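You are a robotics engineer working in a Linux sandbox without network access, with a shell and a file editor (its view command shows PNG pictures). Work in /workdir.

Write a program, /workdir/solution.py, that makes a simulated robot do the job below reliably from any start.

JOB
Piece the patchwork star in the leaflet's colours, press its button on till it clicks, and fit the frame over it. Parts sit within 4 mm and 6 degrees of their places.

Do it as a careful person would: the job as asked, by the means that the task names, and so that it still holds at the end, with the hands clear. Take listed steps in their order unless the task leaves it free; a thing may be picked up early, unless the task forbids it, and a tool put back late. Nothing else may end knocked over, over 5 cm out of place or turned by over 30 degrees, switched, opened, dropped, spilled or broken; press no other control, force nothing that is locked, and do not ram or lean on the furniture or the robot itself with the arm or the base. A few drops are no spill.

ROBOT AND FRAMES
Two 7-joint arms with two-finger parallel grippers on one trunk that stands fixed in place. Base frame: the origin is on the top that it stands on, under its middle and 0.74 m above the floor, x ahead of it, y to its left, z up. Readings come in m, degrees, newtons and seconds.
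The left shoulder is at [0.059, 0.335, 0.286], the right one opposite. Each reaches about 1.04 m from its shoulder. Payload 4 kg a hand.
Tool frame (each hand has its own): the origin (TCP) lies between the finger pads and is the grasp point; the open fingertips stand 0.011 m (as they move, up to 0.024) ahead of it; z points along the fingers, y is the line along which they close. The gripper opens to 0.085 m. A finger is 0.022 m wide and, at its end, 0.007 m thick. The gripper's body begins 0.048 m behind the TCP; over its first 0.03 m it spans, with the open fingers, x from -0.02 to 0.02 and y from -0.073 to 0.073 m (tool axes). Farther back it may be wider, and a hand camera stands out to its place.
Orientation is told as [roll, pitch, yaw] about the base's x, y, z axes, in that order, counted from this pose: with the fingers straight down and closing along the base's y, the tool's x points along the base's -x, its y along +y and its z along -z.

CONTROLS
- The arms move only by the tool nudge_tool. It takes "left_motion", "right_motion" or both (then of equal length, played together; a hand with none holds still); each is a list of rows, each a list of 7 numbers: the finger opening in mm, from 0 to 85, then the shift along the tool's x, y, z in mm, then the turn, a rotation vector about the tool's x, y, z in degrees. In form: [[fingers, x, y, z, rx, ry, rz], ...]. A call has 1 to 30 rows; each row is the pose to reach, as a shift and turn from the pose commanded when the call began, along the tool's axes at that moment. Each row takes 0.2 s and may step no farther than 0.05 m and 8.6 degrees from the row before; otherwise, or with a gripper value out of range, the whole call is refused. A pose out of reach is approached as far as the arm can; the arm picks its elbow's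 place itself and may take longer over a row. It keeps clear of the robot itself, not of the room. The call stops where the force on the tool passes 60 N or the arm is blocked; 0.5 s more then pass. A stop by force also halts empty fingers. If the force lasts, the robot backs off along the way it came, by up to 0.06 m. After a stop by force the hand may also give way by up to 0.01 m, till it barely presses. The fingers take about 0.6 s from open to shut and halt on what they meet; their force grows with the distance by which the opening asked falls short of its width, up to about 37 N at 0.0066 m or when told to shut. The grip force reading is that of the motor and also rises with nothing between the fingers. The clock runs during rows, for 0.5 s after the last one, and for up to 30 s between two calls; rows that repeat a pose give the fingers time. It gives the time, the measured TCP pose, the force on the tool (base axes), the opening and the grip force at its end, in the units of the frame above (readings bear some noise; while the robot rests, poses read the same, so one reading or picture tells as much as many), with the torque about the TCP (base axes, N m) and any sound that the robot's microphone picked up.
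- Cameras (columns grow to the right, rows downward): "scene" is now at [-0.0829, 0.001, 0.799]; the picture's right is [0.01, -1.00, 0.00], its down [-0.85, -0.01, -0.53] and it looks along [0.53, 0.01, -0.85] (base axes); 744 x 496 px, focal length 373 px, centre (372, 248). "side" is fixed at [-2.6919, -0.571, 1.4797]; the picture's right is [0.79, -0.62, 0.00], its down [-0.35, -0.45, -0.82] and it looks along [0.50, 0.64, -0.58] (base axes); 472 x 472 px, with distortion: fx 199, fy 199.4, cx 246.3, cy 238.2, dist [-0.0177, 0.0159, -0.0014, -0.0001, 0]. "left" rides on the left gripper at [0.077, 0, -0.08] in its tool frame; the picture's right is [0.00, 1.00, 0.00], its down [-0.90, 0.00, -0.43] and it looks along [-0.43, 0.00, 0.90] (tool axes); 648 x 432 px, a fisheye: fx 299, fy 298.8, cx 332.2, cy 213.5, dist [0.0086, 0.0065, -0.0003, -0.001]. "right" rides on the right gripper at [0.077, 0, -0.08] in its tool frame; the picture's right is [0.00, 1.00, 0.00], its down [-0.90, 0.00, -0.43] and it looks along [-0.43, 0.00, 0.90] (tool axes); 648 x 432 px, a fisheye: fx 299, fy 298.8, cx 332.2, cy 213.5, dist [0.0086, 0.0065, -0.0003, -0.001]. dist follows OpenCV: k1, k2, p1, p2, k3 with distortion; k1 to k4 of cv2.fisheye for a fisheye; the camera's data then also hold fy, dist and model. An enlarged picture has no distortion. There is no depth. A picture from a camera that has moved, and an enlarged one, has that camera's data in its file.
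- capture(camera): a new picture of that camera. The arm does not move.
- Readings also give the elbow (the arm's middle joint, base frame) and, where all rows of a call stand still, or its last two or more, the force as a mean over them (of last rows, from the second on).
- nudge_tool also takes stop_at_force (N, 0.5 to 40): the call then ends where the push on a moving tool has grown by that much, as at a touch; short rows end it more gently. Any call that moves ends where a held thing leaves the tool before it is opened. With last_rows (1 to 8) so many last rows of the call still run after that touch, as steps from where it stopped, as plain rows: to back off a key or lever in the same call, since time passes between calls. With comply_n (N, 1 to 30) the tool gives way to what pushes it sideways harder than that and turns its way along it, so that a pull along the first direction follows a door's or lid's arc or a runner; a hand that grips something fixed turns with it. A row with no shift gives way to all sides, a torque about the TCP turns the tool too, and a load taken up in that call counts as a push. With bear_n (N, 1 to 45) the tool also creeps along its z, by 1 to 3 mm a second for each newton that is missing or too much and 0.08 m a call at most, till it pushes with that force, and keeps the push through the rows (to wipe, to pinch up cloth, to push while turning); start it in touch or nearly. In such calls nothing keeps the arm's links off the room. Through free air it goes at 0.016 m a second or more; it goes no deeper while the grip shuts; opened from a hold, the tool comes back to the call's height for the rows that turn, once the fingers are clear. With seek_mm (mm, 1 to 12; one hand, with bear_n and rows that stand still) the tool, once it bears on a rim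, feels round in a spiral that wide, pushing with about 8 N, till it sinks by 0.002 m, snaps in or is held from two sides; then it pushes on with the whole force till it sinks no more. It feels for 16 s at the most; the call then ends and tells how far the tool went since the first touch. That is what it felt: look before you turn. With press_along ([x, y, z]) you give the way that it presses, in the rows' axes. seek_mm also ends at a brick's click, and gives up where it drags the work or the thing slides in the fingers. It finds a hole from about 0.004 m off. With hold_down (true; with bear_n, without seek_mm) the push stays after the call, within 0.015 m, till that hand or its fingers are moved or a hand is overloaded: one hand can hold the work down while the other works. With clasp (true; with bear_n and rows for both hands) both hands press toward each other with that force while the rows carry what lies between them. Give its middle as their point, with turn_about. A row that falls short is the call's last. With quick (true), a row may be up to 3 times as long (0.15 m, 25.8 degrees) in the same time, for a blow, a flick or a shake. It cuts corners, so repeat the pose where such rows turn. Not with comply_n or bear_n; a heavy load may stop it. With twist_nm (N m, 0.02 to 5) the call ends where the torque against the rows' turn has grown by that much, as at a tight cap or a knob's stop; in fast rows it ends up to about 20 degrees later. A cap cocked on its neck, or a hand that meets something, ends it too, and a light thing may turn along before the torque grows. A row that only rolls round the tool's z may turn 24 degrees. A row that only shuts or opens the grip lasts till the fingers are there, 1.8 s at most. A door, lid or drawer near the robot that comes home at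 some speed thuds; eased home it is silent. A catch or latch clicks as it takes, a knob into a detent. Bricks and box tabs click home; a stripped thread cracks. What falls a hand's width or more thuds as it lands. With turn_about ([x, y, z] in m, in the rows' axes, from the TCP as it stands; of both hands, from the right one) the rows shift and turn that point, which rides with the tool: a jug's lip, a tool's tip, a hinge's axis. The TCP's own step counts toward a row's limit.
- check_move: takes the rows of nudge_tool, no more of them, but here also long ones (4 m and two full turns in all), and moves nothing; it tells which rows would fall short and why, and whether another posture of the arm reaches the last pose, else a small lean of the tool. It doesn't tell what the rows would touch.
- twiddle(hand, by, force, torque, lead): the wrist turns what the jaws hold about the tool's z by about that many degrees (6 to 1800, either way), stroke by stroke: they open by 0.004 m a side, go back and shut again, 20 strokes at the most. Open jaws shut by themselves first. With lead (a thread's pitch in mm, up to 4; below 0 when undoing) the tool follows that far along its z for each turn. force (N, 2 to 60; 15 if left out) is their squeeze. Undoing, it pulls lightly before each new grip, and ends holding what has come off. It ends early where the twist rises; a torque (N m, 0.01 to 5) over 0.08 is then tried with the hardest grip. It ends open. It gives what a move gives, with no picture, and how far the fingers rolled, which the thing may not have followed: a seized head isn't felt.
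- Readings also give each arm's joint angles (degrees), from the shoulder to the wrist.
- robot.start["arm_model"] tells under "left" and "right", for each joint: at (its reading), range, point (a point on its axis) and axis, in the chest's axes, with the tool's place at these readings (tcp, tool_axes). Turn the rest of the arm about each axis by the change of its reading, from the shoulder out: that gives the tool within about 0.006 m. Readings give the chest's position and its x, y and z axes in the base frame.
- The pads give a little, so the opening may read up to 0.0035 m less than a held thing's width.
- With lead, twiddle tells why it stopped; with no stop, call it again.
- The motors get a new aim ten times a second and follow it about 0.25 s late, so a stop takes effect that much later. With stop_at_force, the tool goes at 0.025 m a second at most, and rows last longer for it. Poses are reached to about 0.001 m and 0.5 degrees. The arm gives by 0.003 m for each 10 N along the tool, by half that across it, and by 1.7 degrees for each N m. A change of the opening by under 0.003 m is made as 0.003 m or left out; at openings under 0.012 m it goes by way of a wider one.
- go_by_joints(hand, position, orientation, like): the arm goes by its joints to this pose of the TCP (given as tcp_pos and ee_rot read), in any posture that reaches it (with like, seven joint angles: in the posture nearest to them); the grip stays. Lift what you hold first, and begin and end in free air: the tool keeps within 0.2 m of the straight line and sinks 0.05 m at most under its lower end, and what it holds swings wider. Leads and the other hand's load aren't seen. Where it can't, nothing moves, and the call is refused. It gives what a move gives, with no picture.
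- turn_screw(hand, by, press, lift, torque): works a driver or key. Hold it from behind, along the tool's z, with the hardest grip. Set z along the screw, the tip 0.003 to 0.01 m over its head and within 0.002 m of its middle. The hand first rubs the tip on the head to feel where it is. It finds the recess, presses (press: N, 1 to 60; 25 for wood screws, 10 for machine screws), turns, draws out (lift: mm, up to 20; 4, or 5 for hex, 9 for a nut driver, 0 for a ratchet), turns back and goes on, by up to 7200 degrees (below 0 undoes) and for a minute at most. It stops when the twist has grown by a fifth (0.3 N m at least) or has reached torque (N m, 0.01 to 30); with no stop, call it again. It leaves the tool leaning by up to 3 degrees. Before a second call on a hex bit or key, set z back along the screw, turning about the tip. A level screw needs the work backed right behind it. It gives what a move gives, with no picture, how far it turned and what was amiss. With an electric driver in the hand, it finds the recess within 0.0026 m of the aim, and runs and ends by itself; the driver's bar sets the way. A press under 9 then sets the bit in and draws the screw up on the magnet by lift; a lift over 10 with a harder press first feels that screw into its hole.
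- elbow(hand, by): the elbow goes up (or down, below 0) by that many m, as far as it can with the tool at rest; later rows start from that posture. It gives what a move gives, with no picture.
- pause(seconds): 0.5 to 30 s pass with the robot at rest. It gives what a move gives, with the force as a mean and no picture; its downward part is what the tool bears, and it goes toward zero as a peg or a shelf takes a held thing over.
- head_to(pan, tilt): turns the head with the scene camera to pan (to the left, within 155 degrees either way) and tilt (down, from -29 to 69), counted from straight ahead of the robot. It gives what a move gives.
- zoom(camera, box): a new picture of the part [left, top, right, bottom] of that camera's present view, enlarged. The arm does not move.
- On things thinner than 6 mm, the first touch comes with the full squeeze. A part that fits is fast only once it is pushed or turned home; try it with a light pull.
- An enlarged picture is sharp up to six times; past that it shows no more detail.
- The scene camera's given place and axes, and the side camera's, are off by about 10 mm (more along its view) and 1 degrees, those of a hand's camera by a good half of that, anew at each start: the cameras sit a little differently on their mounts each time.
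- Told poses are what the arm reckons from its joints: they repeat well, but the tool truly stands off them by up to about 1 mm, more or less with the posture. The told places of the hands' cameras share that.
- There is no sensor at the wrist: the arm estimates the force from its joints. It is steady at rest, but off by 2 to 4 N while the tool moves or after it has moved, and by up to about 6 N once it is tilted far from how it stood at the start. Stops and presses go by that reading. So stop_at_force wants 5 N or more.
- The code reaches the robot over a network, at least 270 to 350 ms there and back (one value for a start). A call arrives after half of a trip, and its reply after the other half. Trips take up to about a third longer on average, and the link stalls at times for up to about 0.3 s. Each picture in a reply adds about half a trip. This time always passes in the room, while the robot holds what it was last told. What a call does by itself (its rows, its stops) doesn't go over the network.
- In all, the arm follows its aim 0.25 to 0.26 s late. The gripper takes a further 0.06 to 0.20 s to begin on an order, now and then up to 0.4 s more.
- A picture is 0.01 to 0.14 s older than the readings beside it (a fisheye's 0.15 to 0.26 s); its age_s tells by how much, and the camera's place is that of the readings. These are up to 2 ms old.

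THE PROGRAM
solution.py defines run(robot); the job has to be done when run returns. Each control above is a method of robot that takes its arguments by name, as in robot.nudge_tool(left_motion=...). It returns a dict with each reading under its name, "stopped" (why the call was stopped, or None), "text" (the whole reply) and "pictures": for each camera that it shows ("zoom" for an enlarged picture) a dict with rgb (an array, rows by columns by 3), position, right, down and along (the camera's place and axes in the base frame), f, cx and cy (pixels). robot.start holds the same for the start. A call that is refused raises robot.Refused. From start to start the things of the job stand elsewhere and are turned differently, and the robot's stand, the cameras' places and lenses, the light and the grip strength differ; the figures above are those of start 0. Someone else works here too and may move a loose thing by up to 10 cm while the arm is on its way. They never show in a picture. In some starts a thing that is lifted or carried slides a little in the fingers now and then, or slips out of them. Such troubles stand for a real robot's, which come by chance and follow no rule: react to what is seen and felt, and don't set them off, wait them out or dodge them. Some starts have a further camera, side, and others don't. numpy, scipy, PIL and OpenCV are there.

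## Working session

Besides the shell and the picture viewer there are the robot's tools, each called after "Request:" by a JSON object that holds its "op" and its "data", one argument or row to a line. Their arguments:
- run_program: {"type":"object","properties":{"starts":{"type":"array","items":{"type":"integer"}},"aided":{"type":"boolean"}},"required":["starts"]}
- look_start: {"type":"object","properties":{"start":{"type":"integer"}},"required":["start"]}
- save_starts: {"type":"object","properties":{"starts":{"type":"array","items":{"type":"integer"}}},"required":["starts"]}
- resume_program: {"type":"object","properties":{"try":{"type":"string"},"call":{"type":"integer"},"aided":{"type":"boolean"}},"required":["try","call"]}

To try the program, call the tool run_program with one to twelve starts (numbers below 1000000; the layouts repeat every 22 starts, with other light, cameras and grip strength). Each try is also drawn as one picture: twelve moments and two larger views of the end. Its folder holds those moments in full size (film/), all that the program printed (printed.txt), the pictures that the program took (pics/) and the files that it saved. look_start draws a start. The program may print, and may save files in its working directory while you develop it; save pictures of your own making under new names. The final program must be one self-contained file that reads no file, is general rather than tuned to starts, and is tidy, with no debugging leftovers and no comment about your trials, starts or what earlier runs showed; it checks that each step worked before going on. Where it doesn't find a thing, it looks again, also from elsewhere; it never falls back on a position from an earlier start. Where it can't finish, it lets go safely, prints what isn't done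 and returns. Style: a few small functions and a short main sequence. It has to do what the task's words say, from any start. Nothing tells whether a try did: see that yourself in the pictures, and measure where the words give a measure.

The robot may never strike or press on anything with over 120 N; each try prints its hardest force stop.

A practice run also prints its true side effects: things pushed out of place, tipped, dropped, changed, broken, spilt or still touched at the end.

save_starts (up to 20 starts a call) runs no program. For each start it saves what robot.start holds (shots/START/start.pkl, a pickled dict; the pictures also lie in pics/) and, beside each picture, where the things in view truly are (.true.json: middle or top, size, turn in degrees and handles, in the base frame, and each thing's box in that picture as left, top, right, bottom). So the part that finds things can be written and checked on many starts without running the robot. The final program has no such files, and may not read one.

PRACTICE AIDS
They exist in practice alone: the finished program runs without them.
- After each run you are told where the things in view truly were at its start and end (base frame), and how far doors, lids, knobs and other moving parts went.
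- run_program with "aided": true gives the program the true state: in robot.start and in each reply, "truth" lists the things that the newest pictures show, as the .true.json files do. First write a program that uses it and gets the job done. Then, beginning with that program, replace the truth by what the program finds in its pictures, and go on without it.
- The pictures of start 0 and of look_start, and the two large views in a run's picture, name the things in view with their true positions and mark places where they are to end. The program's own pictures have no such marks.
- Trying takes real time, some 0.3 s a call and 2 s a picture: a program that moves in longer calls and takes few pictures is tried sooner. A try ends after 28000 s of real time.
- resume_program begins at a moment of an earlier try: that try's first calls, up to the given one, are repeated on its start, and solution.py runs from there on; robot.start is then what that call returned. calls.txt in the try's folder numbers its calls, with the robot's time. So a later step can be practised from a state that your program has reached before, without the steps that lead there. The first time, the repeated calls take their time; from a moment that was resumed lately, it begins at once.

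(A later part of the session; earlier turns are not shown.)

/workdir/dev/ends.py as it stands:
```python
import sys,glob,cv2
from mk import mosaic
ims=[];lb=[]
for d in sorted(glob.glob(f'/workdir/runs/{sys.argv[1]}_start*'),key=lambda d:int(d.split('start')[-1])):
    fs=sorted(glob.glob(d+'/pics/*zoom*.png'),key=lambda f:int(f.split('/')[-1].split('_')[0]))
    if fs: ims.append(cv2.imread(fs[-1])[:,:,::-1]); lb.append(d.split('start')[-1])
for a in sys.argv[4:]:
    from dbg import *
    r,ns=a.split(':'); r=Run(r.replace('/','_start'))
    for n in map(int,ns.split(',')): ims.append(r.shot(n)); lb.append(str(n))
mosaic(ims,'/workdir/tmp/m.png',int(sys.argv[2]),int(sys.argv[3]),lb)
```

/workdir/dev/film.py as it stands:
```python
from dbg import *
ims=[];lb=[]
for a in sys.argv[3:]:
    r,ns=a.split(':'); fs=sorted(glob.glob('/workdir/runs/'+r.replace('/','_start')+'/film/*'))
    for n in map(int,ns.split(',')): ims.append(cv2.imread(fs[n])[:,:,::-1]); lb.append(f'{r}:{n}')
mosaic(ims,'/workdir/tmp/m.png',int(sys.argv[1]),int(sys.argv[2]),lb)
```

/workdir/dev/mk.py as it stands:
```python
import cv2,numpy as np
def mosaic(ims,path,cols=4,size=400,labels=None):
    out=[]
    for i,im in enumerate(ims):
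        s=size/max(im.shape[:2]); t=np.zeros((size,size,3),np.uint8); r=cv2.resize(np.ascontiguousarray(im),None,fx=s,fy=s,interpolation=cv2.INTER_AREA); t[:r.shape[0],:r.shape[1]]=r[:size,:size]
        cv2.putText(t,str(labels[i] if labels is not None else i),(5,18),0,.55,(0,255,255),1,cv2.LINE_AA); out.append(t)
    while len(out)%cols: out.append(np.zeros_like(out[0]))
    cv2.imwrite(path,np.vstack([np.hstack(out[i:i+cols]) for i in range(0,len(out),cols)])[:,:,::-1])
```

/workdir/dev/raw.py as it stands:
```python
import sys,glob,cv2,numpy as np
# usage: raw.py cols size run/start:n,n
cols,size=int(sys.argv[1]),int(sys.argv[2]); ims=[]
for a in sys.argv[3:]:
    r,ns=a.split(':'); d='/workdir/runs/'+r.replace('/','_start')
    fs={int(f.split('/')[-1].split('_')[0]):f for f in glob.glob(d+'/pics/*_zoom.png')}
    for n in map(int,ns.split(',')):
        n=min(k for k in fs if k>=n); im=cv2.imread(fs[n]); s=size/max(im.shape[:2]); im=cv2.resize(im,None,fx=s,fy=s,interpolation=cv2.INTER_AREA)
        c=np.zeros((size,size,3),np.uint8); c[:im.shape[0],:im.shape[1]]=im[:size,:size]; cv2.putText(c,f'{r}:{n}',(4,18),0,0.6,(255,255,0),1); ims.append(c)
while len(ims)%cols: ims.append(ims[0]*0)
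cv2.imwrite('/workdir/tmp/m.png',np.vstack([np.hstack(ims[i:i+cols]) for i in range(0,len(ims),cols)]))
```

Request:
{"op": "run_program", "data": {
  "starts": [200,201,202,203,204,205,206,207,208,209,210,217]
}}

```text
start 200: the program ran to its end; ended at 643 s after 327 calls; force stops 0; side effects: none; picture: runs/042_start200/film.png
truly, at the start (base frame, m): cream square patch middle [0.425, -0.345, 0.019], turned 90.0 degrees; cream square patch middle [0.425, -0.265, 0.019], turned 90.0 degrees; cream square patch middle [0.425, -0.185, 0.019], turned 90.0 degrees; cream square patch middle [0.425, -0.105, 0.019], turned 90.0 degrees; pink triangle patch middle [0.682, 0.229, 0.019], turned 90.0 degrees; pink triangle patch middle [0.682, 0.297, 0.019], turned 90.0 degrees; pink triangle patch middle [0.682, 0.365, 0.019], turned 90.0 degrees; pink triangle patch middle [0.682, 0.433, 0.019], turned 90.0 degrees; red diamond patch middle [0.658, -0.263, 0.019], turned 180.0 degrees; blue diamond patch middle [0.53, -0.335, 0.019], turned 180.0 degrees; orange diamond patch middle [0.53, -0.119, 0.019], turned 180.0 degrees; green diamond patch middle [0.658, -0.191, 0.019], turned 180.0 degrees; red diamond patch middle [0.53, -0.191, 0.019], turned 180.0 degrees; blue diamond patch middle [0.658, -0.119, 0.019], turned 180.0 degrees; orange diamond patch middle [0.658, -0.335, 0.019], turned 180.0 degrees; green diamond patch middle [0.53, -0.263, 0.019], turned 180.0 degrees
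truly, at the end (base frame, m): cream square patch middle [0.586, 0.111, 0.031], turned 90.0 degrees; cream square patch middle [0.585, -0.009, 0.031], turned 90.0 degrees; cream square patch middle [0.465, -0.01, 0.031], turned 89.0 degrees; cream square patch middle [0.465, 0.11, 0.031], turned 89.0 degrees; pink triangle patch middle [0.525, 0.119, 0.031], turned 90.0 degrees; pink triangle patch middle [0.457, 0.05, 0.031], turned 180.0 degrees; pink triangle patch middle [0.525, -0.017, 0.031], turned -90.0 degrees; pink triangle patch middle [0.594, 0.051, 0.031], turned 0.0 degrees; red diamond patch middle [0.543, 0.007, 0.031], turned -68.0 degrees; blue diamond patch middle [0.568, 0.034, 0.031], turned 158.0 degrees; orange diamond patch middle [0.483, 0.032, 0.031], turned -158.0 degrees; green diamond patch middle [0.507, 0.008, 0.031], turned -113.0 degrees; red diamond patch middle [0.507, 0.093, 0.031], turned 112.0 degrees; blue diamond patch middle [0.483, 0.068, 0.031], turned 157.0 degrees; orange diamond patch middle [0.568, 0.069, 0.031], turned -157.0 degrees; green diamond patch middle [0.543, 0.094, 0.031], turned -112.0 degrees
Trouble: the orange diamond has slipped out

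start 201: the program ran to its end; ended at 612 s after 339 calls; force stops 0; side effects: none; picture: runs/042_start201/film.png
truly, at the start (base frame, m): cream square patch middle [0.127, -0.12, 0.019], turned 45.0 degrees; cream square patch middle [0.184, -0.064, 0.019], turned 45.0 degrees; cream square patch middle [0.24, -0.007, 0.019], turned 45.0 degrees; cream square patch middle [0.297, 0.049, 0.019], turned 45.0 degrees; pink triangle patch middle [0.715, 0.104, 0.019], turned 45.0 degrees; pink triangle patch middle [0.763, 0.152, 0.019], turned 45.0 degrees; pink triangle patch middle [0.811, 0.2, 0.019], turned 45.0 degrees; pink triangle patch middle [0.859, 0.248, 0.019], turned 45.0 degrees; red diamond patch middle [0.35, -0.227, 0.019], turned 135.0 degrees; blue diamond patch middle [0.209, -0.187, 0.019], turned 135.0 degrees; orange diamond patch middle [0.361, -0.035, 0.019], turned 135.0 degrees; green diamond patch middle [0.401, -0.176, 0.019], turned 135.0 degrees; red diamond patch middle [0.31, -0.086, 0.019], turned 135.0 degrees; blue diamond patch middle [0.452, -0.125, 0.019], turned 135.0 degrees; orange diamond patch middle [0.299, -0.278, 0.019], turned 135.0 degrees; green diamond patch middle [0.26, -0.136, 0.019], turned 135.0 degrees
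truly, at the end (base frame, m): cream square patch middle [0.564, 0.088, 0.031], turned 135.0 degrees; cream square patch middle [0.477, 0.003, 0.031], turned 45.0 degrees; cream square patch middle [0.392, 0.088, 0.031], turned 44.0 degrees; cream square patch middle [0.477, 0.174, 0.031], turned 45.0 degrees; pink triangle patch middle [0.525, 0.137, 0.031], turned 45.0 degrees; pink triangle patch middle [0.43, 0.137, 0.031], turned 135.0 degrees; pink triangle patch middle [0.43, 0.041, 0.031], turned -136.0 degrees; pink triangle patch middle [0.527, 0.041, 0.031], turned -46.0 degrees; red diamond patch middle [0.46, 0.045, 0.031], turned 67.0 degrees; blue diamond patch middle [0.495, 0.046, 0.031], turned 112.0 degrees; orange diamond patch middle [0.434, 0.106, 0.031], turned 157.0 degrees; green diamond patch middle [0.436, 0.071, 0.031], turned -158.0 degrees; red diamond patch middle [0.495, 0.13, 0.031], turned -112.0 degrees; blue diamond patch middle [0.46, 0.131, 0.031], turned 112.0 degrees; orange diamond patch middle [0.521, 0.071, 0.031], turned 157.0 degrees; green diamond patch middle [0.521, 0.107, 0.031], turned -157.0 degrees

start 202: the program ran to its end; ended at 575 s after 319 calls; force stops 0; side effects: none; picture: runs/042_start202/film.png
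truly, at the start (base frame, m): cream square patch middle [0.127, -0.12, 0.019], turned 45.0 degrees; cream square patch middle [0.184, -0.064, 0.019], turned 45.0 degrees; cream square patch middle [0.24, -0.007, 0.019], turned 45.0 degrees; cream square patch middle [0.297, 0.049, 0.019], turned 45.0 degrees; pink triangle patch middle [0.715, 0.104, 0.019], turned 45.0 degrees; pink triangle patch middle [0.763, 0.152, 0.019], turned 45.0 degrees; pink triangle patch middle [0.811, 0.2, 0.019], turned 45.0 degrees; pink triangle patch middle [0.859, 0.248, 0.019], turned 45.0 degrees; red diamond patch middle [0.35, -0.227, 0.019], turned 135.0 degrees; blue diamond patch middle [0.209, -0.187, 0.019], turned 135.0 degrees; orange diamond patch middle [0.361, -0.035, 0.019], turned 135.0 degrees; green diamond patch middle [0.401, -0.176, 0.019], turned 135.0 degrees; red diamond patch middle [0.31, -0.086, 0.019], turned 135.0 degrees; blue diamond patch middle [0.452, -0.125, 0.019], turned 135.0 degrees; orange diamond patch middle [0.299, -0.278, 0.019], turned 135.0 degrees; green diamond patch middle [0.26, -0.136, 0.019], turned 135.0 degrees
truly, at the end (base frame, m): cream square patch middle [0.563, 0.088, 0.031], turned 135.0 degrees; cream square patch middle [0.478, 0.002, 0.031], turned 44.0 degrees; cream square patch middle [0.393, 0.087, 0.031], turned 45.0 degrees; cream square patch middle [0.477, 0.174, 0.031], turned 45.0 degrees; pink triangle patch middle [0.525, 0.136, 0.031], turned 45.0 degrees; pink triangle patch middle [0.429, 0.136, 0.031], turned 135.0 degrees; pink triangle patch middle [0.43, 0.041, 0.031], turned -135.0 degrees; pink triangle patch middle [0.527, 0.041, 0.031], turned -45.0 degrees; red diamond patch middle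 [0.46, 0.046, 0.031], turned 66.0 degrees; blue diamond patch middle [0.496, 0.047, 0.031], turned 113.0 degrees; orange diamond patch middle [0.435, 0.106, 0.031], turned 158.0 degrees; green diamond patch middle [0.436, 0.07, 0.031], turned -157.0 degrees; red diamond patch middle [0.496, 0.131, 0.031], turned -113.0 degrees; blue diamond patch middle [0.461, 0.13, 0.031], turned 112.0 degrees; orange diamond patch middle [0.521, 0.071, 0.031], turned 158.0 degrees; green diamond patch middle [0.521, 0.107, 0.031], turned -158.0 degrees

start 203: the program ran to its end; ended at 787 s after 404 calls; force stops 0; side effects: none; picture: runs/042_start203/film.png
truly, at the start (base frame, m): cream square patch middle [0.127, -0.12, 0.019], turned 45.0 degrees; cream square patch middle [0.184, -0.064, 0.019], turned 45.0 degrees; cream square patch middle [0.24, -0.007, 0.019], turned 45.0 degrees; cream square patch middle [0.297, 0.049, 0.019], turned 45.0 degrees; pink triangle patch middle [0.715, 0.104, 0.019], turned 45.0 degrees; pink triangle patch middle [0.763, 0.152, 0.019], turned 45.0 degrees; pink triangle patch middle [0.811, 0.2, 0.019], turned 45.0 degrees; pink triangle patch middle [0.859, 0.248, 0.019], turned 45.0 degrees; red diamond patch middle [0.35, -0.227, 0.019], turned 135.0 degrees; blue diamond patch middle [0.209, -0.187, 0.019], turned 135.0 degrees; orange diamond patch middle [0.361, -0.035, 0.019], turned 135.0 degrees; green diamond patch middle [0.401, -0.176, 0.019], turned 135.0 degrees; red diamond patch middle [0.31, -0.086, 0.019], turned 135.0 degrees; blue diamond patch middle [0.452, -0.125, 0.019], turned 135.0 degrees; orange diamond patch middle [0.299, -0.278, 0.019], turned 135.0 degrees; green diamond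 patch middle [0.26, -0.136, 0.019], turned 135.0 degrees
truly, at the end (base frame, m): cream square patch middle [0.564, 0.089, 0.031], turned 135.0 degrees; cream square patch middle [0.478, 0.003, 0.031], turned 45.0 degrees; cream square patch middle [0.393, 0.088, 0.031], turned 45.0 degrees; cream square patch middle [0.477, 0.173, 0.031], turned 45.0 degrees; pink triangle patch middle [0.526, 0.136, 0.031], turned 45.0 degrees; pink triangle patch middle [0.429, 0.136, 0.031], turned 135.0 degrees; pink triangle patch middle [0.429, 0.041, 0.031], turned -135.0 degrees; pink triangle patch middle [0.527, 0.04, 0.031], turned -45.0 degrees; red diamond patch middle [0.46, 0.046, 0.031], turned 67.0 degrees; blue diamond patch middle [0.495, 0.046, 0.031], turned 112.0 degrees; orange diamond patch middle [0.435, 0.106, 0.031], turned 158.0 degrees; green diamond patch middle [0.435, 0.071, 0.031], turned -157.0 degrees; red diamond patch middle [0.495, 0.132, 0.031], turned -114.0 degrees; blue diamond patch middle [0.46, 0.131, 0.031], turned 113.0 degrees; orange diamond patch middle [0.52, 0.071, 0.031], turned 157.0 degrees; green diamond patch middle [0.52, 0.106, 0.031], turned -157.0 degrees
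Trouble: the pink triangle has slipped out
Trouble: the pink triangle has slipped out
Trouble: the green diamond has slipped out

start 204: the program ran to its end; ended at 648 s after 325 calls; force stops 0; side effects: none; picture: runs/042_start204/film.png
truly, at the start (base frame, m): cream square patch middle [0.127, -0.12, 0.019], turned 45.0 degrees; cream square patch middle [0.184, -0.064, 0.019], turned 45.0 degrees; cream square patch middle [0.24, -0.007, 0.019], turned 45.0 degrees; cream square patch middle [0.297, 0.049, 0.019], turned 45.0 degrees; pink triangle patch middle [0.715, 0.104, 0.019], turned 45.0 degrees; pink triangle patch middle [0.763, 0.152, 0.019], turned 45.0 degrees; pink triangle patch middle [0.811, 0.2, 0.019], turned 45.0 degrees; pink triangle patch middle [0.859, 0.248, 0.019], turned 45.0 degrees; red diamond patch middle [0.35, -0.227, 0.019], turned 135.0 degrees; blue diamond patch middle [0.209, -0.187, 0.019], turned 135.0 degrees; orange diamond patch middle [0.361, -0.035, 0.019], turned 135.0 degrees; green diamond patch middle [0.401, -0.176, 0.019], turned 135.0 degrees; red diamond patch middle [0.31, -0.086, 0.019], turned 135.0 degrees; blue diamond patch middle [0.452, -0.125, 0.019], turned 135.0 degrees; orange diamond patch middle [0.299, -0.278, 0.019], turned 135.0 degrees; green diamond patch middle [0.26, -0.136, 0.019], turned 135.0 degrees
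truly, at the end (base frame, m): cream square patch middle [0.564, 0.088, 0.031], turned 134.0 degrees; cream square patch middle [0.478, 0.002, 0.031], turned 45.0 degrees; cream square patch middle [0.392, 0.088, 0.031], turned 46.0 degrees; cream square patch middle [0.477, 0.174, 0.031], turned 45.0 degrees; pink triangle patch middle [0.526, 0.136, 0.031], turned 45.0 degrees; pink triangle patch middle [0.429, 0.136, 0.031], turned 135.0 degrees; pink triangle patch middle [0.43, 0.041, 0.031], turned -135.0 degrees; pink triangle patch middle [0.526, 0.04, 0.031], turned -45.0 degrees; red diamond patch middle [0.46, 0.046, 0.031], turned -112.0 degrees; blue diamond patch middle [0.495, 0.046, 0.031], turned 113.0 degrees; orange diamond patch middle [0.435, 0.106, 0.031], turned 158.0 degrees; green diamond patch middle [0.435, 0.071, 0.031], turned -157.0 degrees; red diamond patch middle [0.494, 0.132, 0.031], turned -113.0 degrees; blue diamond patch middle [0.459, 0.131, 0.031], turned 113.0 degrees; orange diamond patch middle [0.52, 0.07, 0.031], turned 157.0 degrees; green diamond patch middle [0.52, 0.106, 0.031], turned -158.0 degrees
Trouble: the fingers have missed the red diamond

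start 205: the program ran to its end; ended at 557 s after 310 calls; force stops 0; side effects: none; picture: runs/042_start205/film.png
truly, at the start (base frame, m): cream square patch middle [0.127, -0.12, 0.019], turned 45.0 degrees; cream square patch middle [0.184, -0.064, 0.019], turned 45.0 degrees; cream square patch middle [0.24, -0.007, 0.019], turned 45.0 degrees; cream square patch middle [0.297, 0.049, 0.019], turned 45.0 degrees; pink triangle patch middle [0.715, 0.104, 0.019], turned 45.0 degrees; pink triangle patch middle [0.763, 0.152, 0.019], turned 45.0 degrees; pink triangle patch middle [0.811, 0.2, 0.019], turned 45.0 degrees; pink triangle patch middle [0.859, 0.248, 0.019], turned 45.0 degrees; red diamond patch middle [0.35, -0.227, 0.019], turned 135.0 degrees; blue diamond patch middle [0.209, -0.187, 0.019], turned 135.0 degrees; orange diamond patch middle [0.361, -0.035, 0.019], turned 135.0 degrees; green diamond patch middle [0.401, -0.176, 0.019], turned 135.0 degrees; red diamond patch middle [0.31, -0.086, 0.019], turned 135.0 degrees; blue diamond patch middle [0.452, -0.125, 0.019], turned 135.0 degrees; orange diamond patch middle [0.299, -0.278, 0.019], turned 135.0 degrees; green diamond patch middle [0.26, -0.136, 0.019], turned 135.0 degrees
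truly, at the end (base frame, m): cream square patch middle [0.563, 0.089, 0.031], turned 135.0 degrees; cream square patch middle [0.478, 0.003, 0.031], turned 45.0 degrees; cream square patch middle [0.392, 0.088, 0.031], turned 45.0 degrees; cream square patch middle [0.479, 0.174, 0.031], turned 45.0 degrees; pink triangle patch middle [0.525, 0.136, 0.031], turned 45.0 degrees; pink triangle patch middle [0.428, 0.136, 0.031], turned 135.0 degrees; pink triangle patch middle [0.43, 0.04, 0.031], turned -136.0 degrees; pink triangle patch middle [0.526, 0.041, 0.031], turned -46.0 degrees; red diamond patch middle [0.461, 0.046, 0.031], turned 68.0 degrees; blue diamond patch middle [0.496, 0.046, 0.031], turned 112.0 degrees; orange diamond patch middle [0.436, 0.106, 0.031], turned 157.0 degrees; green diamond patch middle [0.436, 0.07, 0.031], turned -157.0 degrees; red diamond patch middle [0.496, 0.131, 0.031], turned -112.0 degrees; blue diamond patch middle [0.46, 0.132, 0.031], turned 112.0 degrees; orange diamond patch middle [0.52, 0.071, 0.031], turned 158.0 degrees; green diamond patch middle [0.521, 0.106, 0.031], turned -158.0 degrees

start 206: the program ran to its end; ended at 583 s after 298 calls; force stops 0; side effects: none; picture: runs/042_start206/film.png
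truly, at the start (base frame, m): cream square patch middle [0.425, -0.345, 0.019], turned 90.0 degrees; cream square patch middle [0.425, -0.265, 0.019], turned 90.0 degrees; cream square patch middle [0.425, -0.185, 0.019], turned 90.0 degrees; cream square patch middle [0.425, -0.105, 0.019], turned 90.0 degrees; pink triangle patch middle [0.682, 0.229, 0.019], turned 90.0 degrees; pink triangle patch middle [0.682, 0.297, 0.019], turned 90.0 degrees; pink triangle patch middle [0.682, 0.365, 0.019], turned 90.0 degrees; pink triangle patch middle [0.682, 0.433, 0.019], turned 90.0 degrees; red diamond patch middle [0.658, -0.263, 0.019], turned 180.0 degrees; blue diamond patch middle [0.53, -0.335, 0.019], turned 180.0 degrees; orange diamond patch middle [0.53, -0.119, 0.019], turned 180.0 degrees; green diamond patch middle [0.658, -0.191, 0.019], turned 180.0 degrees; red diamond patch middle [0.53, -0.191, 0.019], turned 180.0 degrees; blue diamond patch middle [0.658, -0.119, 0.019], turned 180.0 degrees; orange diamond patch middle [0.658, -0.335, 0.019], turned 180.0 degrees; green diamond patch middle [0.53, -0.263, 0.019], turned 180.0 degrees
truly, at the end (base frame, m): cream square patch middle [0.586, 0.111, 0.031], turned 89.0 degrees; cream square patch middle [0.585, -0.01, 0.031], turned 90.0 degrees; cream square patch middle [0.465, -0.01, 0.031], turned 90.0 degrees; cream square patch middle [0.465, 0.111, 0.031], turned 90.0 degrees; pink triangle patch middle [0.525, 0.118, 0.031], turned 90.0 degrees; pink triangle patch middle [0.457, 0.05, 0.031], turned 180.0 degrees; pink triangle patch middle [0.525, -0.018, 0.031], turned -90.0 degrees; pink triangle patch middle [0.593, 0.05, 0.031], turned 0.0 degrees; red diamond patch middle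 [0.542, 0.008, 0.031], turned -68.0 degrees; blue diamond patch middle [0.567, 0.033, 0.031], turned 158.0 degrees; orange diamond patch middle [0.482, 0.032, 0.031], turned -158.0 degrees; green diamond patch middle [0.507, 0.008, 0.031], turned -112.0 degrees; red diamond patch middle [0.508, 0.093, 0.031], turned 112.0 degrees; blue diamond patch middle [0.483, 0.068, 0.031], turned 158.0 degrees; orange diamond patch middle [0.568, 0.068, 0.031], turned -159.0 degrees; green diamond patch middle [0.543, 0.093, 0.031], turned -113.0 degrees

start 207: the program ran to its end; ended at 690 s after 370 calls; force stops 0; side effects: none; picture: runs/042_start207/film.png
truly, at the start (base frame, m): cream square patch middle [0.127, -0.12, 0.019], turned 45.0 degrees; cream square patch middle [0.184, -0.064, 0.019], turned 45.0 degrees; cream square patch middle [0.24, -0.007, 0.019], turned 45.0 degrees; cream square patch middle [0.297, 0.049, 0.019], turned 45.0 degrees; pink triangle patch middle [0.715, 0.104, 0.019], turned 45.0 degrees; pink triangle patch middle [0.763, 0.152, 0.019], turned 45.0 degrees; pink triangle patch middle [0.811, 0.2, 0.019], turned 45.0 degrees; pink triangle patch middle [0.859, 0.248, 0.019], turned 45.0 degrees; red diamond patch middle [0.35, -0.227, 0.019], turned 135.0 degrees; blue diamond patch middle [0.209, -0.187, 0.019], turned 135.0 degrees; orange diamond patch middle [0.361, -0.035, 0.019], turned 135.0 degrees; green diamond patch middle [0.401, -0.176, 0.019], turned 135.0 degrees; red diamond patch middle [0.31, -0.086, 0.019], turned 135.0 degrees; blue diamond patch middle [0.452, -0.125, 0.019], turned 135.0 degrees; orange diamond patch middle [0.299, -0.278, 0.019], turned 135.0 degrees; green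 diamond patch middle [0.26, -0.136, 0.019], turned 135.0 degrees
truly, at the end (base frame, m): cream square patch middle [0.563, 0.089, 0.031], turned 135.0 degrees; cream square patch middle [0.478, 0.003, 0.031], turned 44.0 degrees; cream square patch middle [0.393, 0.088, 0.031], turned 45.0 degrees; cream square patch middle [0.478, 0.174, 0.031], turned 45.0 degrees; pink triangle patch middle [0.525, 0.138, 0.031], turned 45.0 degrees; pink triangle patch middle [0.429, 0.136, 0.031], turned 135.0 degrees; pink triangle patch middle [0.43, 0.041, 0.031], turned -135.0 degrees; pink triangle patch middle [0.526, 0.04, 0.031], turned -45.0 degrees; red diamond patch middle [0.46, 0.045, 0.031], turned 67.0 degrees; blue diamond patch middle [0.496, 0.046, 0.031], turned 113.0 degrees; orange diamond patch middle [0.436, 0.105, 0.031], turned 158.0 degrees; green diamond patch middle [0.435, 0.07, 0.031], turned -157.0 degrees; red diamond patch middle [0.495, 0.132, 0.031], turned -113.0 degrees; blue diamond patch middle [0.459, 0.131, 0.031], turned 114.0 degrees; orange diamond patch middle [0.521, 0.071, 0.031], turned 158.0 degrees; green diamond patch middle [0.52, 0.107, 0.031], turned -158.0 degrees
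Trouble: the green diamond has slipped out
Trouble: the green diamond has slipped out

start 208: the program ran to its end; ended at 579 s after 329 calls; force stops 0; side effects: none; picture: runs/042_start208/film.png
truly, at the start (base frame, m): cream square patch middle [0.127, -0.12, 0.019], turned 45.0 degrees; cream square patch middle [0.184, -0.064, 0.019], turned 45.0 degrees; cream square patch middle [0.24, -0.007, 0.019], turned 45.0 degrees; cream square patch middle [0.297, 0.049, 0.019], turned 45.0 degrees; pink triangle patch middle [0.715, 0.104, 0.019], turned 45.0 degrees; pink triangle patch middle [0.763, 0.152, 0.019], turned 45.0 degrees; pink triangle patch middle [0.811, 0.2, 0.019], turned 45.0 degrees; pink triangle patch middle [0.859, 0.248, 0.019], turned 45.0 degrees; red diamond patch middle [0.35, -0.227, 0.019], turned 135.0 degrees; blue diamond patch middle [0.209, -0.187, 0.019], turned 135.0 degrees; orange diamond patch middle [0.361, -0.035, 0.019], turned 135.0 degrees; green diamond patch middle [0.401, -0.176, 0.019], turned 135.0 degrees; red diamond patch middle [0.31, -0.086, 0.019], turned 135.0 degrees; blue diamond patch middle [0.452, -0.125, 0.019], turned 135.0 degrees; orange diamond patch middle [0.299, -0.278, 0.019], turned 135.0 degrees; green diamond patch middle [0.26, -0.136, 0.019], turned 135.0 degrees
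truly, at the end (base frame, m): cream square patch middle [0.564, 0.088, 0.031], turned 135.0 degrees; cream square patch middle [0.477, 0.002, 0.031], turned 45.0 degrees; cream square patch middle [0.392, 0.089, 0.031], turned 45.0 degrees; cream square patch middle [0.477, 0.174, 0.031], turned 45.0 degrees; pink triangle patch middle [0.526, 0.137, 0.031], turned 45.0 degrees; pink triangle patch middle [0.429, 0.136, 0.031], turned 135.0 degrees; pink triangle patch middle [0.43, 0.04, 0.031], turned -136.0 degrees; pink triangle patch middle [0.526, 0.04, 0.031], turned -45.0 degrees; red diamond patch middle [0.46, 0.046, 0.031], turned 67.0 degrees; blue diamond patch middle [0.495, 0.045, 0.031], turned 112.0 degrees; orange diamond patch middle [0.436, 0.106, 0.031], turned 157.0 degrees; green diamond patch middle [0.435, 0.071, 0.031], turned -158.0 degrees; red diamond patch middle [0.496, 0.131, 0.031], turned -112.0 degrees; blue diamond patch middle [0.46, 0.132, 0.031], turned 112.0 degrees; orange diamond patch middle [0.52, 0.07, 0.031], turned 158.0 degrees; green diamond patch middle [0.522, 0.107, 0.031], turned -157.0 degrees

start 209: the program ran to its end; ended at 640 s after 338 calls; force stops 0; side effects: none; picture: runs/042_start209/film.png
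truly, at the start (base frame, m): cream square patch middle [0.127, -0.12, 0.019], turned 45.0 degrees; cream square patch middle [0.184, -0.064, 0.019], turned 45.0 degrees; cream square patch middle [0.24, -0.007, 0.019], turned 45.0 degrees; cream square patch middle [0.297, 0.049, 0.019], turned 45.0 degrees; pink triangle patch middle [0.715, 0.104, 0.019], turned 45.0 degrees; pink triangle patch middle [0.763, 0.152, 0.019], turned 45.0 degrees; pink triangle patch middle [0.811, 0.2, 0.019], turned 45.0 degrees; pink triangle patch middle [0.859, 0.248, 0.019], turned 45.0 degrees; red diamond patch middle [0.35, -0.227, 0.019], turned 135.0 degrees; blue diamond patch middle [0.209, -0.187, 0.019], turned 135.0 degrees; orange diamond patch middle [0.361, -0.035, 0.019], turned 135.0 degrees; green diamond patch middle [0.401, -0.176, 0.019], turned 135.0 degrees; red diamond patch middle [0.31, -0.086, 0.019], turned 135.0 degrees; blue diamond patch middle [0.452, -0.125, 0.019], turned 135.0 degrees; orange diamond patch middle [0.299, -0.278, 0.019], turned 135.0 degrees; green diamond patch middle [0.26, -0.136, 0.019], turned 135.0 degrees
truly, at the end (base frame, m): cream square patch middle [0.563, 0.088, 0.031], turned 135.0 degrees; cream square patch middle [0.478, 0.003, 0.031], turned 45.0 degrees; cream square patch middle [0.392, 0.088, 0.031], turned 44.0 degrees; cream square patch middle [0.477, 0.174, 0.031], turned 45.0 degrees; pink triangle patch middle [0.526, 0.136, 0.031], turned 45.0 degrees; pink triangle patch middle [0.43, 0.137, 0.031], turned 135.0 degrees; pink triangle patch middle [0.429, 0.04, 0.031], turned -136.0 degrees; pink triangle patch middle [0.526, 0.041, 0.031], turned -46.0 degrees; red diamond patch middle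 [0.459, 0.046, 0.031], turned 67.0 degrees; blue diamond patch middle [0.495, 0.046, 0.031], turned 112.0 degrees; orange diamond patch middle [0.435, 0.105, 0.031], turned 158.0 degrees; green diamond patch middle [0.435, 0.07, 0.031], turned -158.0 degrees; red diamond patch middle [0.495, 0.131, 0.031], turned -113.0 degrees; blue diamond patch middle [0.46, 0.13, 0.031], turned 112.0 degrees; orange diamond patch middle [0.52, 0.07, 0.031], turned 157.0 degrees; green diamond patch middle [0.52, 0.107, 0.031], turned -158.0 degrees
Trouble: the cream square has slipped out

start 210: the program ran to its end; ended at 1195 s after 596 calls; force stops 0; side effects: none; picture: runs/042_start210/film.png
truly, at the start (base frame, m): cream square patch middle [0.127, -0.12, 0.019], turned 45.0 degrees; cream square patch middle [0.184, -0.064, 0.019], turned 45.0 degrees; cream square patch middle [0.24, -0.007, 0.019], turned 45.0 degrees; cream square patch middle [0.297, 0.049, 0.019], turned 45.0 degrees; pink triangle patch middle [0.715, 0.104, 0.019], turned 45.0 degrees; pink triangle patch middle [0.763, 0.152, 0.019], turned 45.0 degrees; pink triangle patch middle [0.811, 0.2, 0.019], turned 45.0 degrees; pink triangle patch middle [0.859, 0.248, 0.019], turned 45.0 degrees; red diamond patch middle [0.35, -0.227, 0.019], turned 135.0 degrees; blue diamond patch middle [0.209, -0.187, 0.019], turned 135.0 degrees; orange diamond patch middle [0.361, -0.035, 0.019], turned 135.0 degrees; green diamond patch middle [0.401, -0.176, 0.019], turned 135.0 degrees; red diamond patch middle [0.31, -0.086, 0.019], turned 135.0 degrees; blue diamond patch middle [0.452, -0.125, 0.019], turned 135.0 degrees; orange diamond patch middle [0.299, -0.278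, 0.019], turned 135.0 degrees; green diamond patch middle [0.26, -0.136, 0.019], turned 135.0 degrees
truly, at the end (base frame, m): cream square patch middle [0.564, 0.089, 0.031], turned 135.0 degrees; cream square patch middle [0.478, 0.003, 0.031], turned 45.0 degrees; cream square patch middle [0.391, 0.088, 0.031], turned 45.0 degrees; cream square patch middle [0.477, 0.173, 0.031], turned 45.0 degrees; pink triangle patch middle [0.526, 0.137, 0.031], turned 45.0 degrees; pink triangle patch middle [0.429, 0.136, 0.031], turned 135.0 degrees; pink triangle patch middle [0.43, 0.039, 0.031], turned -135.0 degrees; pink triangle patch middle [0.526, 0.041, 0.031], turned -46.0 degrees; red diamond patch middle [0.46, 0.045, 0.031], turned 67.0 degrees; blue diamond patch middle [0.495, 0.046, 0.031], turned 113.0 degrees; orange diamond patch middle [0.436, 0.107, 0.031], turned 158.0 degrees; green diamond patch middle [0.435, 0.07, 0.031], turned -157.0 degrees; red diamond patch middle [0.495, 0.131, 0.031], turned -112.0 degrees; blue diamond patch middle [0.46, 0.131, 0.031], turned 113.0 degrees; orange diamond patch middle [0.519, 0.072, 0.031], turned 157.0 degrees; green diamond patch middle [0.52, 0.107, 0.031], turned -157.0 degrees
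Trouble: the green diamond has slipped out
Trouble: the green diamond will not sit in its place
Trouble: the green diamond has slipped out

start 217: the program ran to its end; ended at 556 s after 285 calls; force stops 0; side effects: none; picture: runs/042_start217/film.png
truly, at the start (base frame, m): cream square patch middle [0.425, -0.445, 0.019], turned 90.0 degrees; cream square patch middle [0.425, -0.365, 0.019], turned 90.0 degrees; cream square patch middle [0.425, -0.285, 0.019], turned 90.0 degrees; cream square patch middle [0.425, -0.205, 0.019], turned 90.0 degrees; pink triangle patch middle [0.682, 0.129, 0.019], turned 90.0 degrees; pink triangle patch middle [0.682, 0.197, 0.019], turned 90.0 degrees; pink triangle patch middle [0.682, 0.265, 0.019], turned 90.0 degrees; pink triangle patch middle [0.682, 0.333, 0.019], turned 90.0 degrees; red diamond patch middle [0.658, -0.363, 0.019], turned 180.0 degrees; blue diamond patch middle [0.53, -0.435, 0.019], turned 180.0 degrees; orange diamond patch middle [0.53, -0.219, 0.019], turned 180.0 degrees; green diamond patch middle [0.658, -0.291, 0.019], turned 180.0 degrees; red diamond patch middle [0.53, -0.291, 0.019], turned 180.0 degrees; blue diamond patch middle [0.658, -0.219, 0.019], turned 180.0 degrees; orange diamond patch middle [0.658, -0.435, 0.019], turned 180.0 degrees; green diamond patch middle [0.53, -0.363, 0.019], turned 180.0 degrees
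truly, at the end (base frame, m): cream square patch middle [0.587, 0.011, 0.031], turned -180.0 degrees; cream square patch middle [0.587, -0.11, 0.031], turned 90.0 degrees; cream square patch middle [0.465, -0.11, 0.031], turned 91.0 degrees; cream square patch middle [0.465, 0.012, 0.031], turned 90.0 degrees; pink triangle patch middle [0.526, 0.019, 0.031], turned 90.0 degrees; pink triangle patch middle [0.457, -0.05, 0.031], turned -180.0 degrees; pink triangle patch middle [0.526, -0.118, 0.031], turned -90.0 degrees; pink triangle patch middle [0.594, -0.05, 0.031], turned 0.0 degrees; red diamond patch middle [0.544, -0.092, 0.031], turned -68.0 degrees; blue diamond patch middle [0.569, -0.068, 0.031], turned 157.0 degrees; orange diamond patch middle [0.483, -0.067, 0.031], turned -157.0 degrees; green diamond patch middle [0.509, -0.091, 0.031], turned -112.0 degrees; red diamond patch middle [0.508, -0.006, 0.031], turned -67.0 degrees; blue diamond patch middle [0.482, -0.031, 0.031], turned 158.0 degrees; orange diamond patch middle [0.568, -0.033, 0.031], turned -158.0 degrees; green diamond patch middle [0.543, -0.007, 0.031], turned -112.0 degrees
```

```bash
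cd /workdir && ./py ends.py 042 4 400
```

```text
(no output)
```

View /workdir/tmp/m.png

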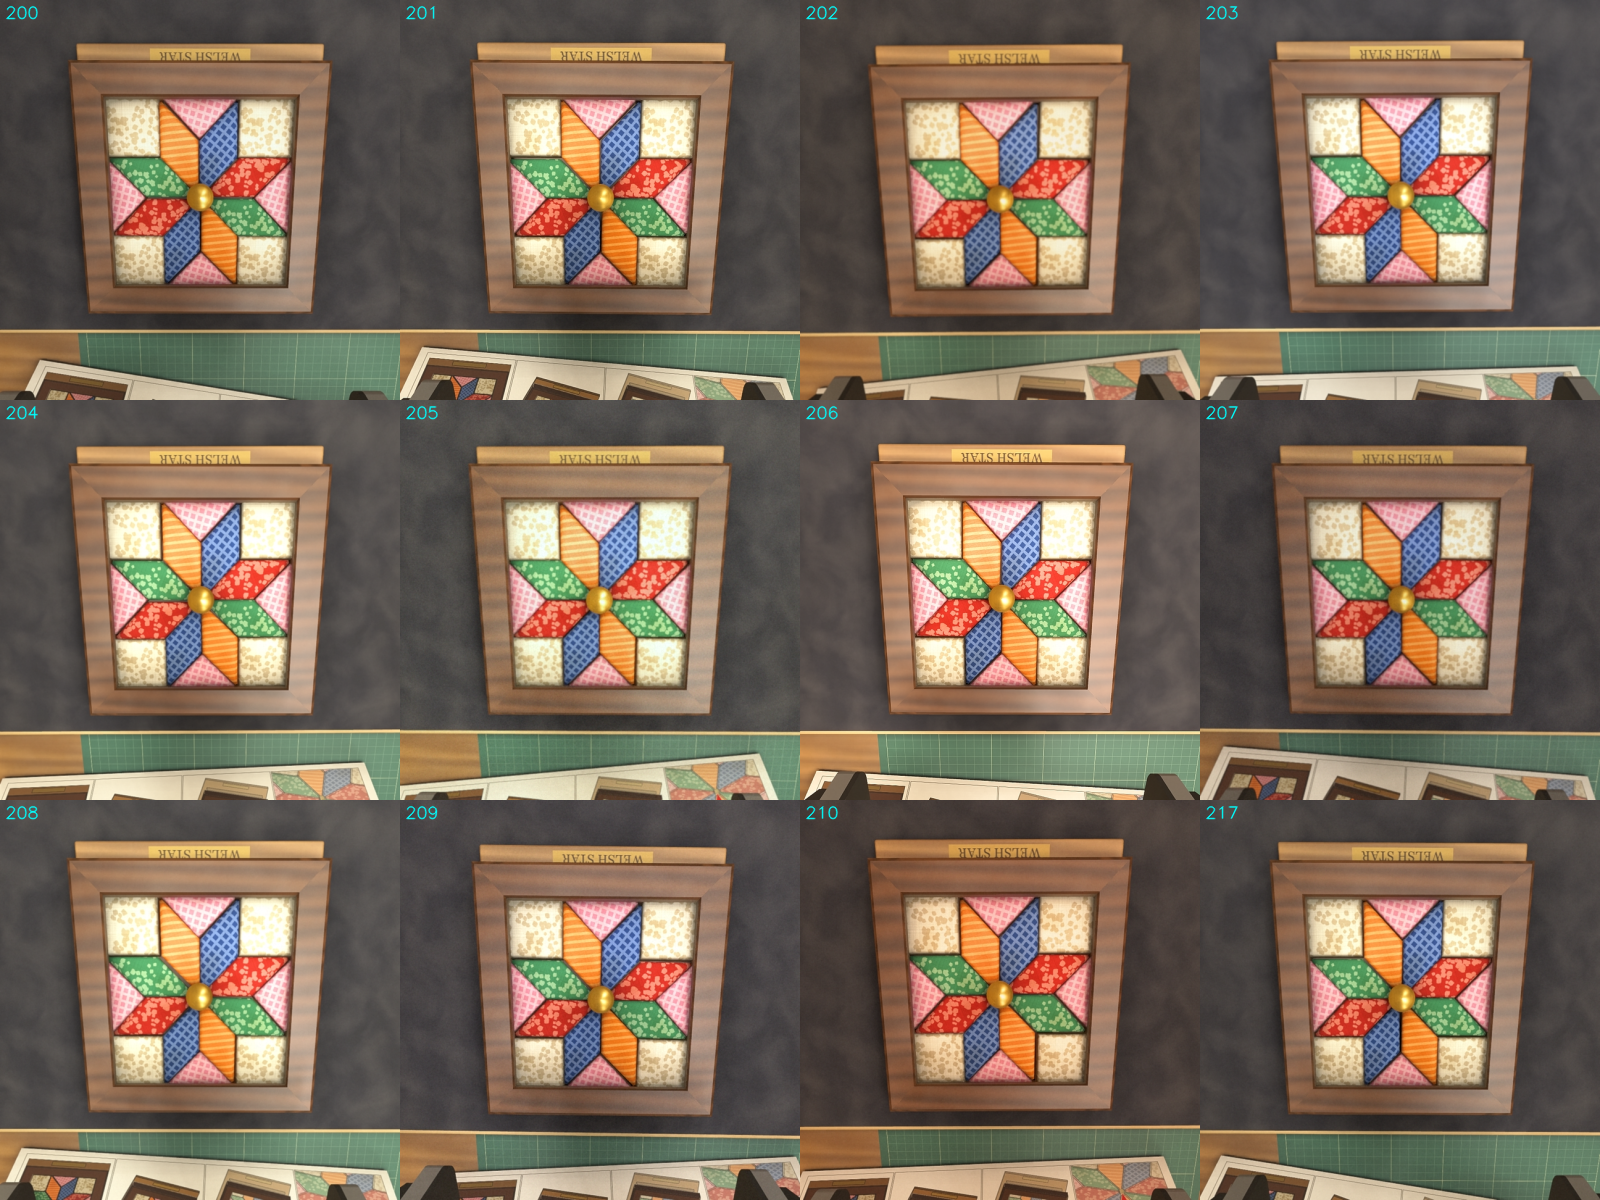

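```bash
cd /workdir && ./py film.py 4 400 042/200:11 042/201:11 042/202:11 042/203:11 042/204:11 042/205:11 042/206:11 042/207:11 042/208:11 042/209:11 042/210:11 042/217:11; cmp solution.py solution_042.py && echo same; ls runs/042_start210/pics | grep png | wc -l; sed -n 1,5p runs/042_start210/calls.txt; cat raw.py
```

```text
same
194
1 6.5 s nudge_tool
2 7.8 s go_by_joints
3 13.6 s nudge_tool
4 15.6 s go_by_joints
5 17.0 s head_tocat: raw.py: No such file or directory
```

View /workdir/tmp/m.png

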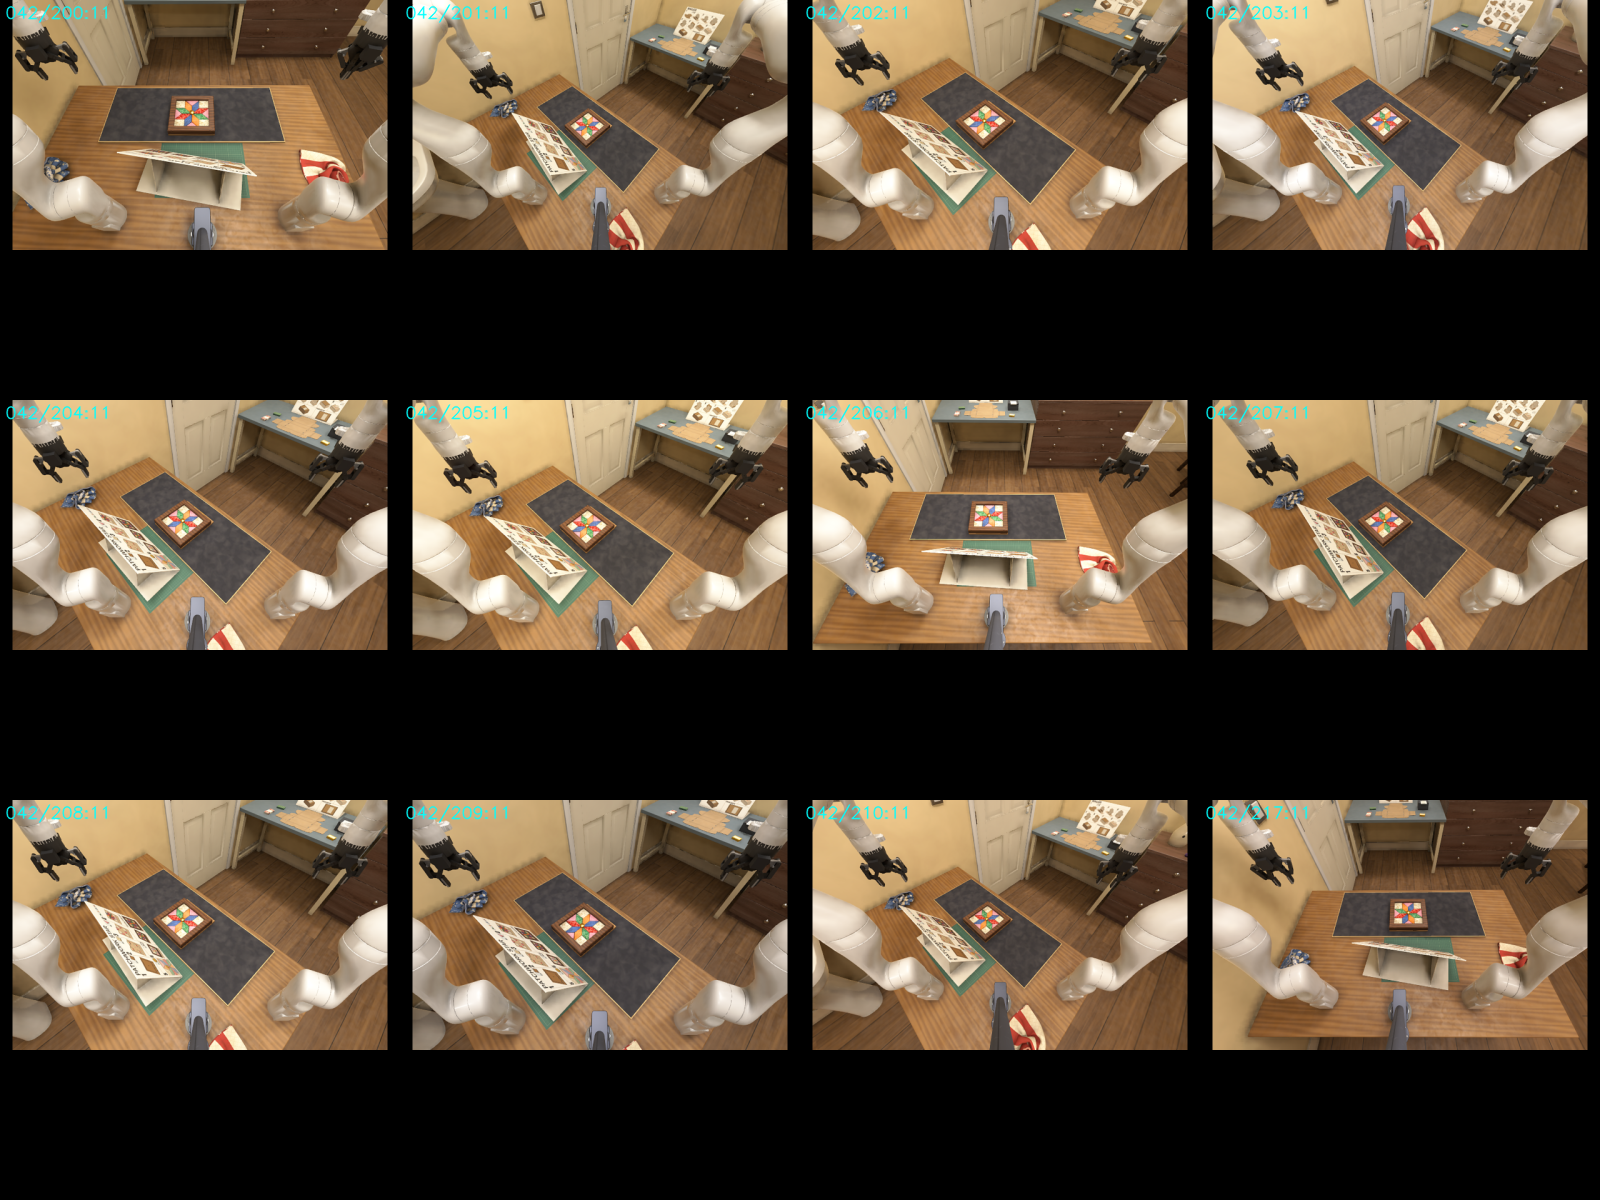

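```bash
cd /workdir; cat dev/raw.py; ls runs/042_start210/pics | grep png | tr '\n' ' ' | cut -c1-600; ./py raw.py 6 270 042/210:$(seq -s, 62 4 178)
```

```text
import sys,glob,cv2,numpy as np
# usage: raw.py cols size run/start:n,n
cols,size=int(sys.argv[1]),int(sys.argv[2]); ims=[]
for a in sys.argv[3:]:
    r,ns=a.split(':'); d='/workdir/runs/'+r.replace('/','_start')
    fs={int(f.split('/')[-1].split('_')[0]):f for f in glob.glob(d+'/pics/*_zoom.png')}
    for n in map(int,ns.split(',')):
        n=min(k for k in fs if k>=n); im=cv2.imread(fs[n]); s=size/max(im.shape[:2]); im=cv2.resize(im,None,fx=s,fy=s,interpolation=cv2.INTER_AREA)
        c=np.zeros((size,size,3),np.uint8); c[:im.shape[0],:im.shape[1]]=im[:size,:size]; cv2.putText(c,f'{r}:{n}',(4,18),0,0.6,(255,255,0),1); ims.append(c)
while len(ims)%cols: ims.append(ims[0]*0)
cv2.imwrite('/workdir/tmp/m.png',np.vstack([np.hstack(ims[i:i+cols]) for i in range(0,len(ims),cols)]))
000_left.png 000_right.png 000_scene.png 000_side.png 008_scene.png 012_zoom.png 014_zoom.png 017_zoom.png 019_zoom.png 022_zoom.png 025_zoom.png 027_zoom.png 030_zoom.png 032_zoom.png 039_zoom.png 040_zoom.png 046_zoom.png 049_zoom.png 052_zoom.png 055_zoom.png 057_zoom.png 060_zoom.png 066_zoom.png 067_zoom.png 073_zoom.png 075_zoom.png 082_zoom.png 083_zoom.png 089_zoom.png 091_zoom.png 097_zoom.png 098_zoom.png 104_zoom.png 107_zoom.png 112_zoom.png 113_zoom.png 119_zoom.png 126_zoom.png 127_zoom.png 130_zoom.png 135_zoom.png 136_zoom.png 142_zoom.png 145_zoom.png 151_zoom.png 152_zoom.png
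```

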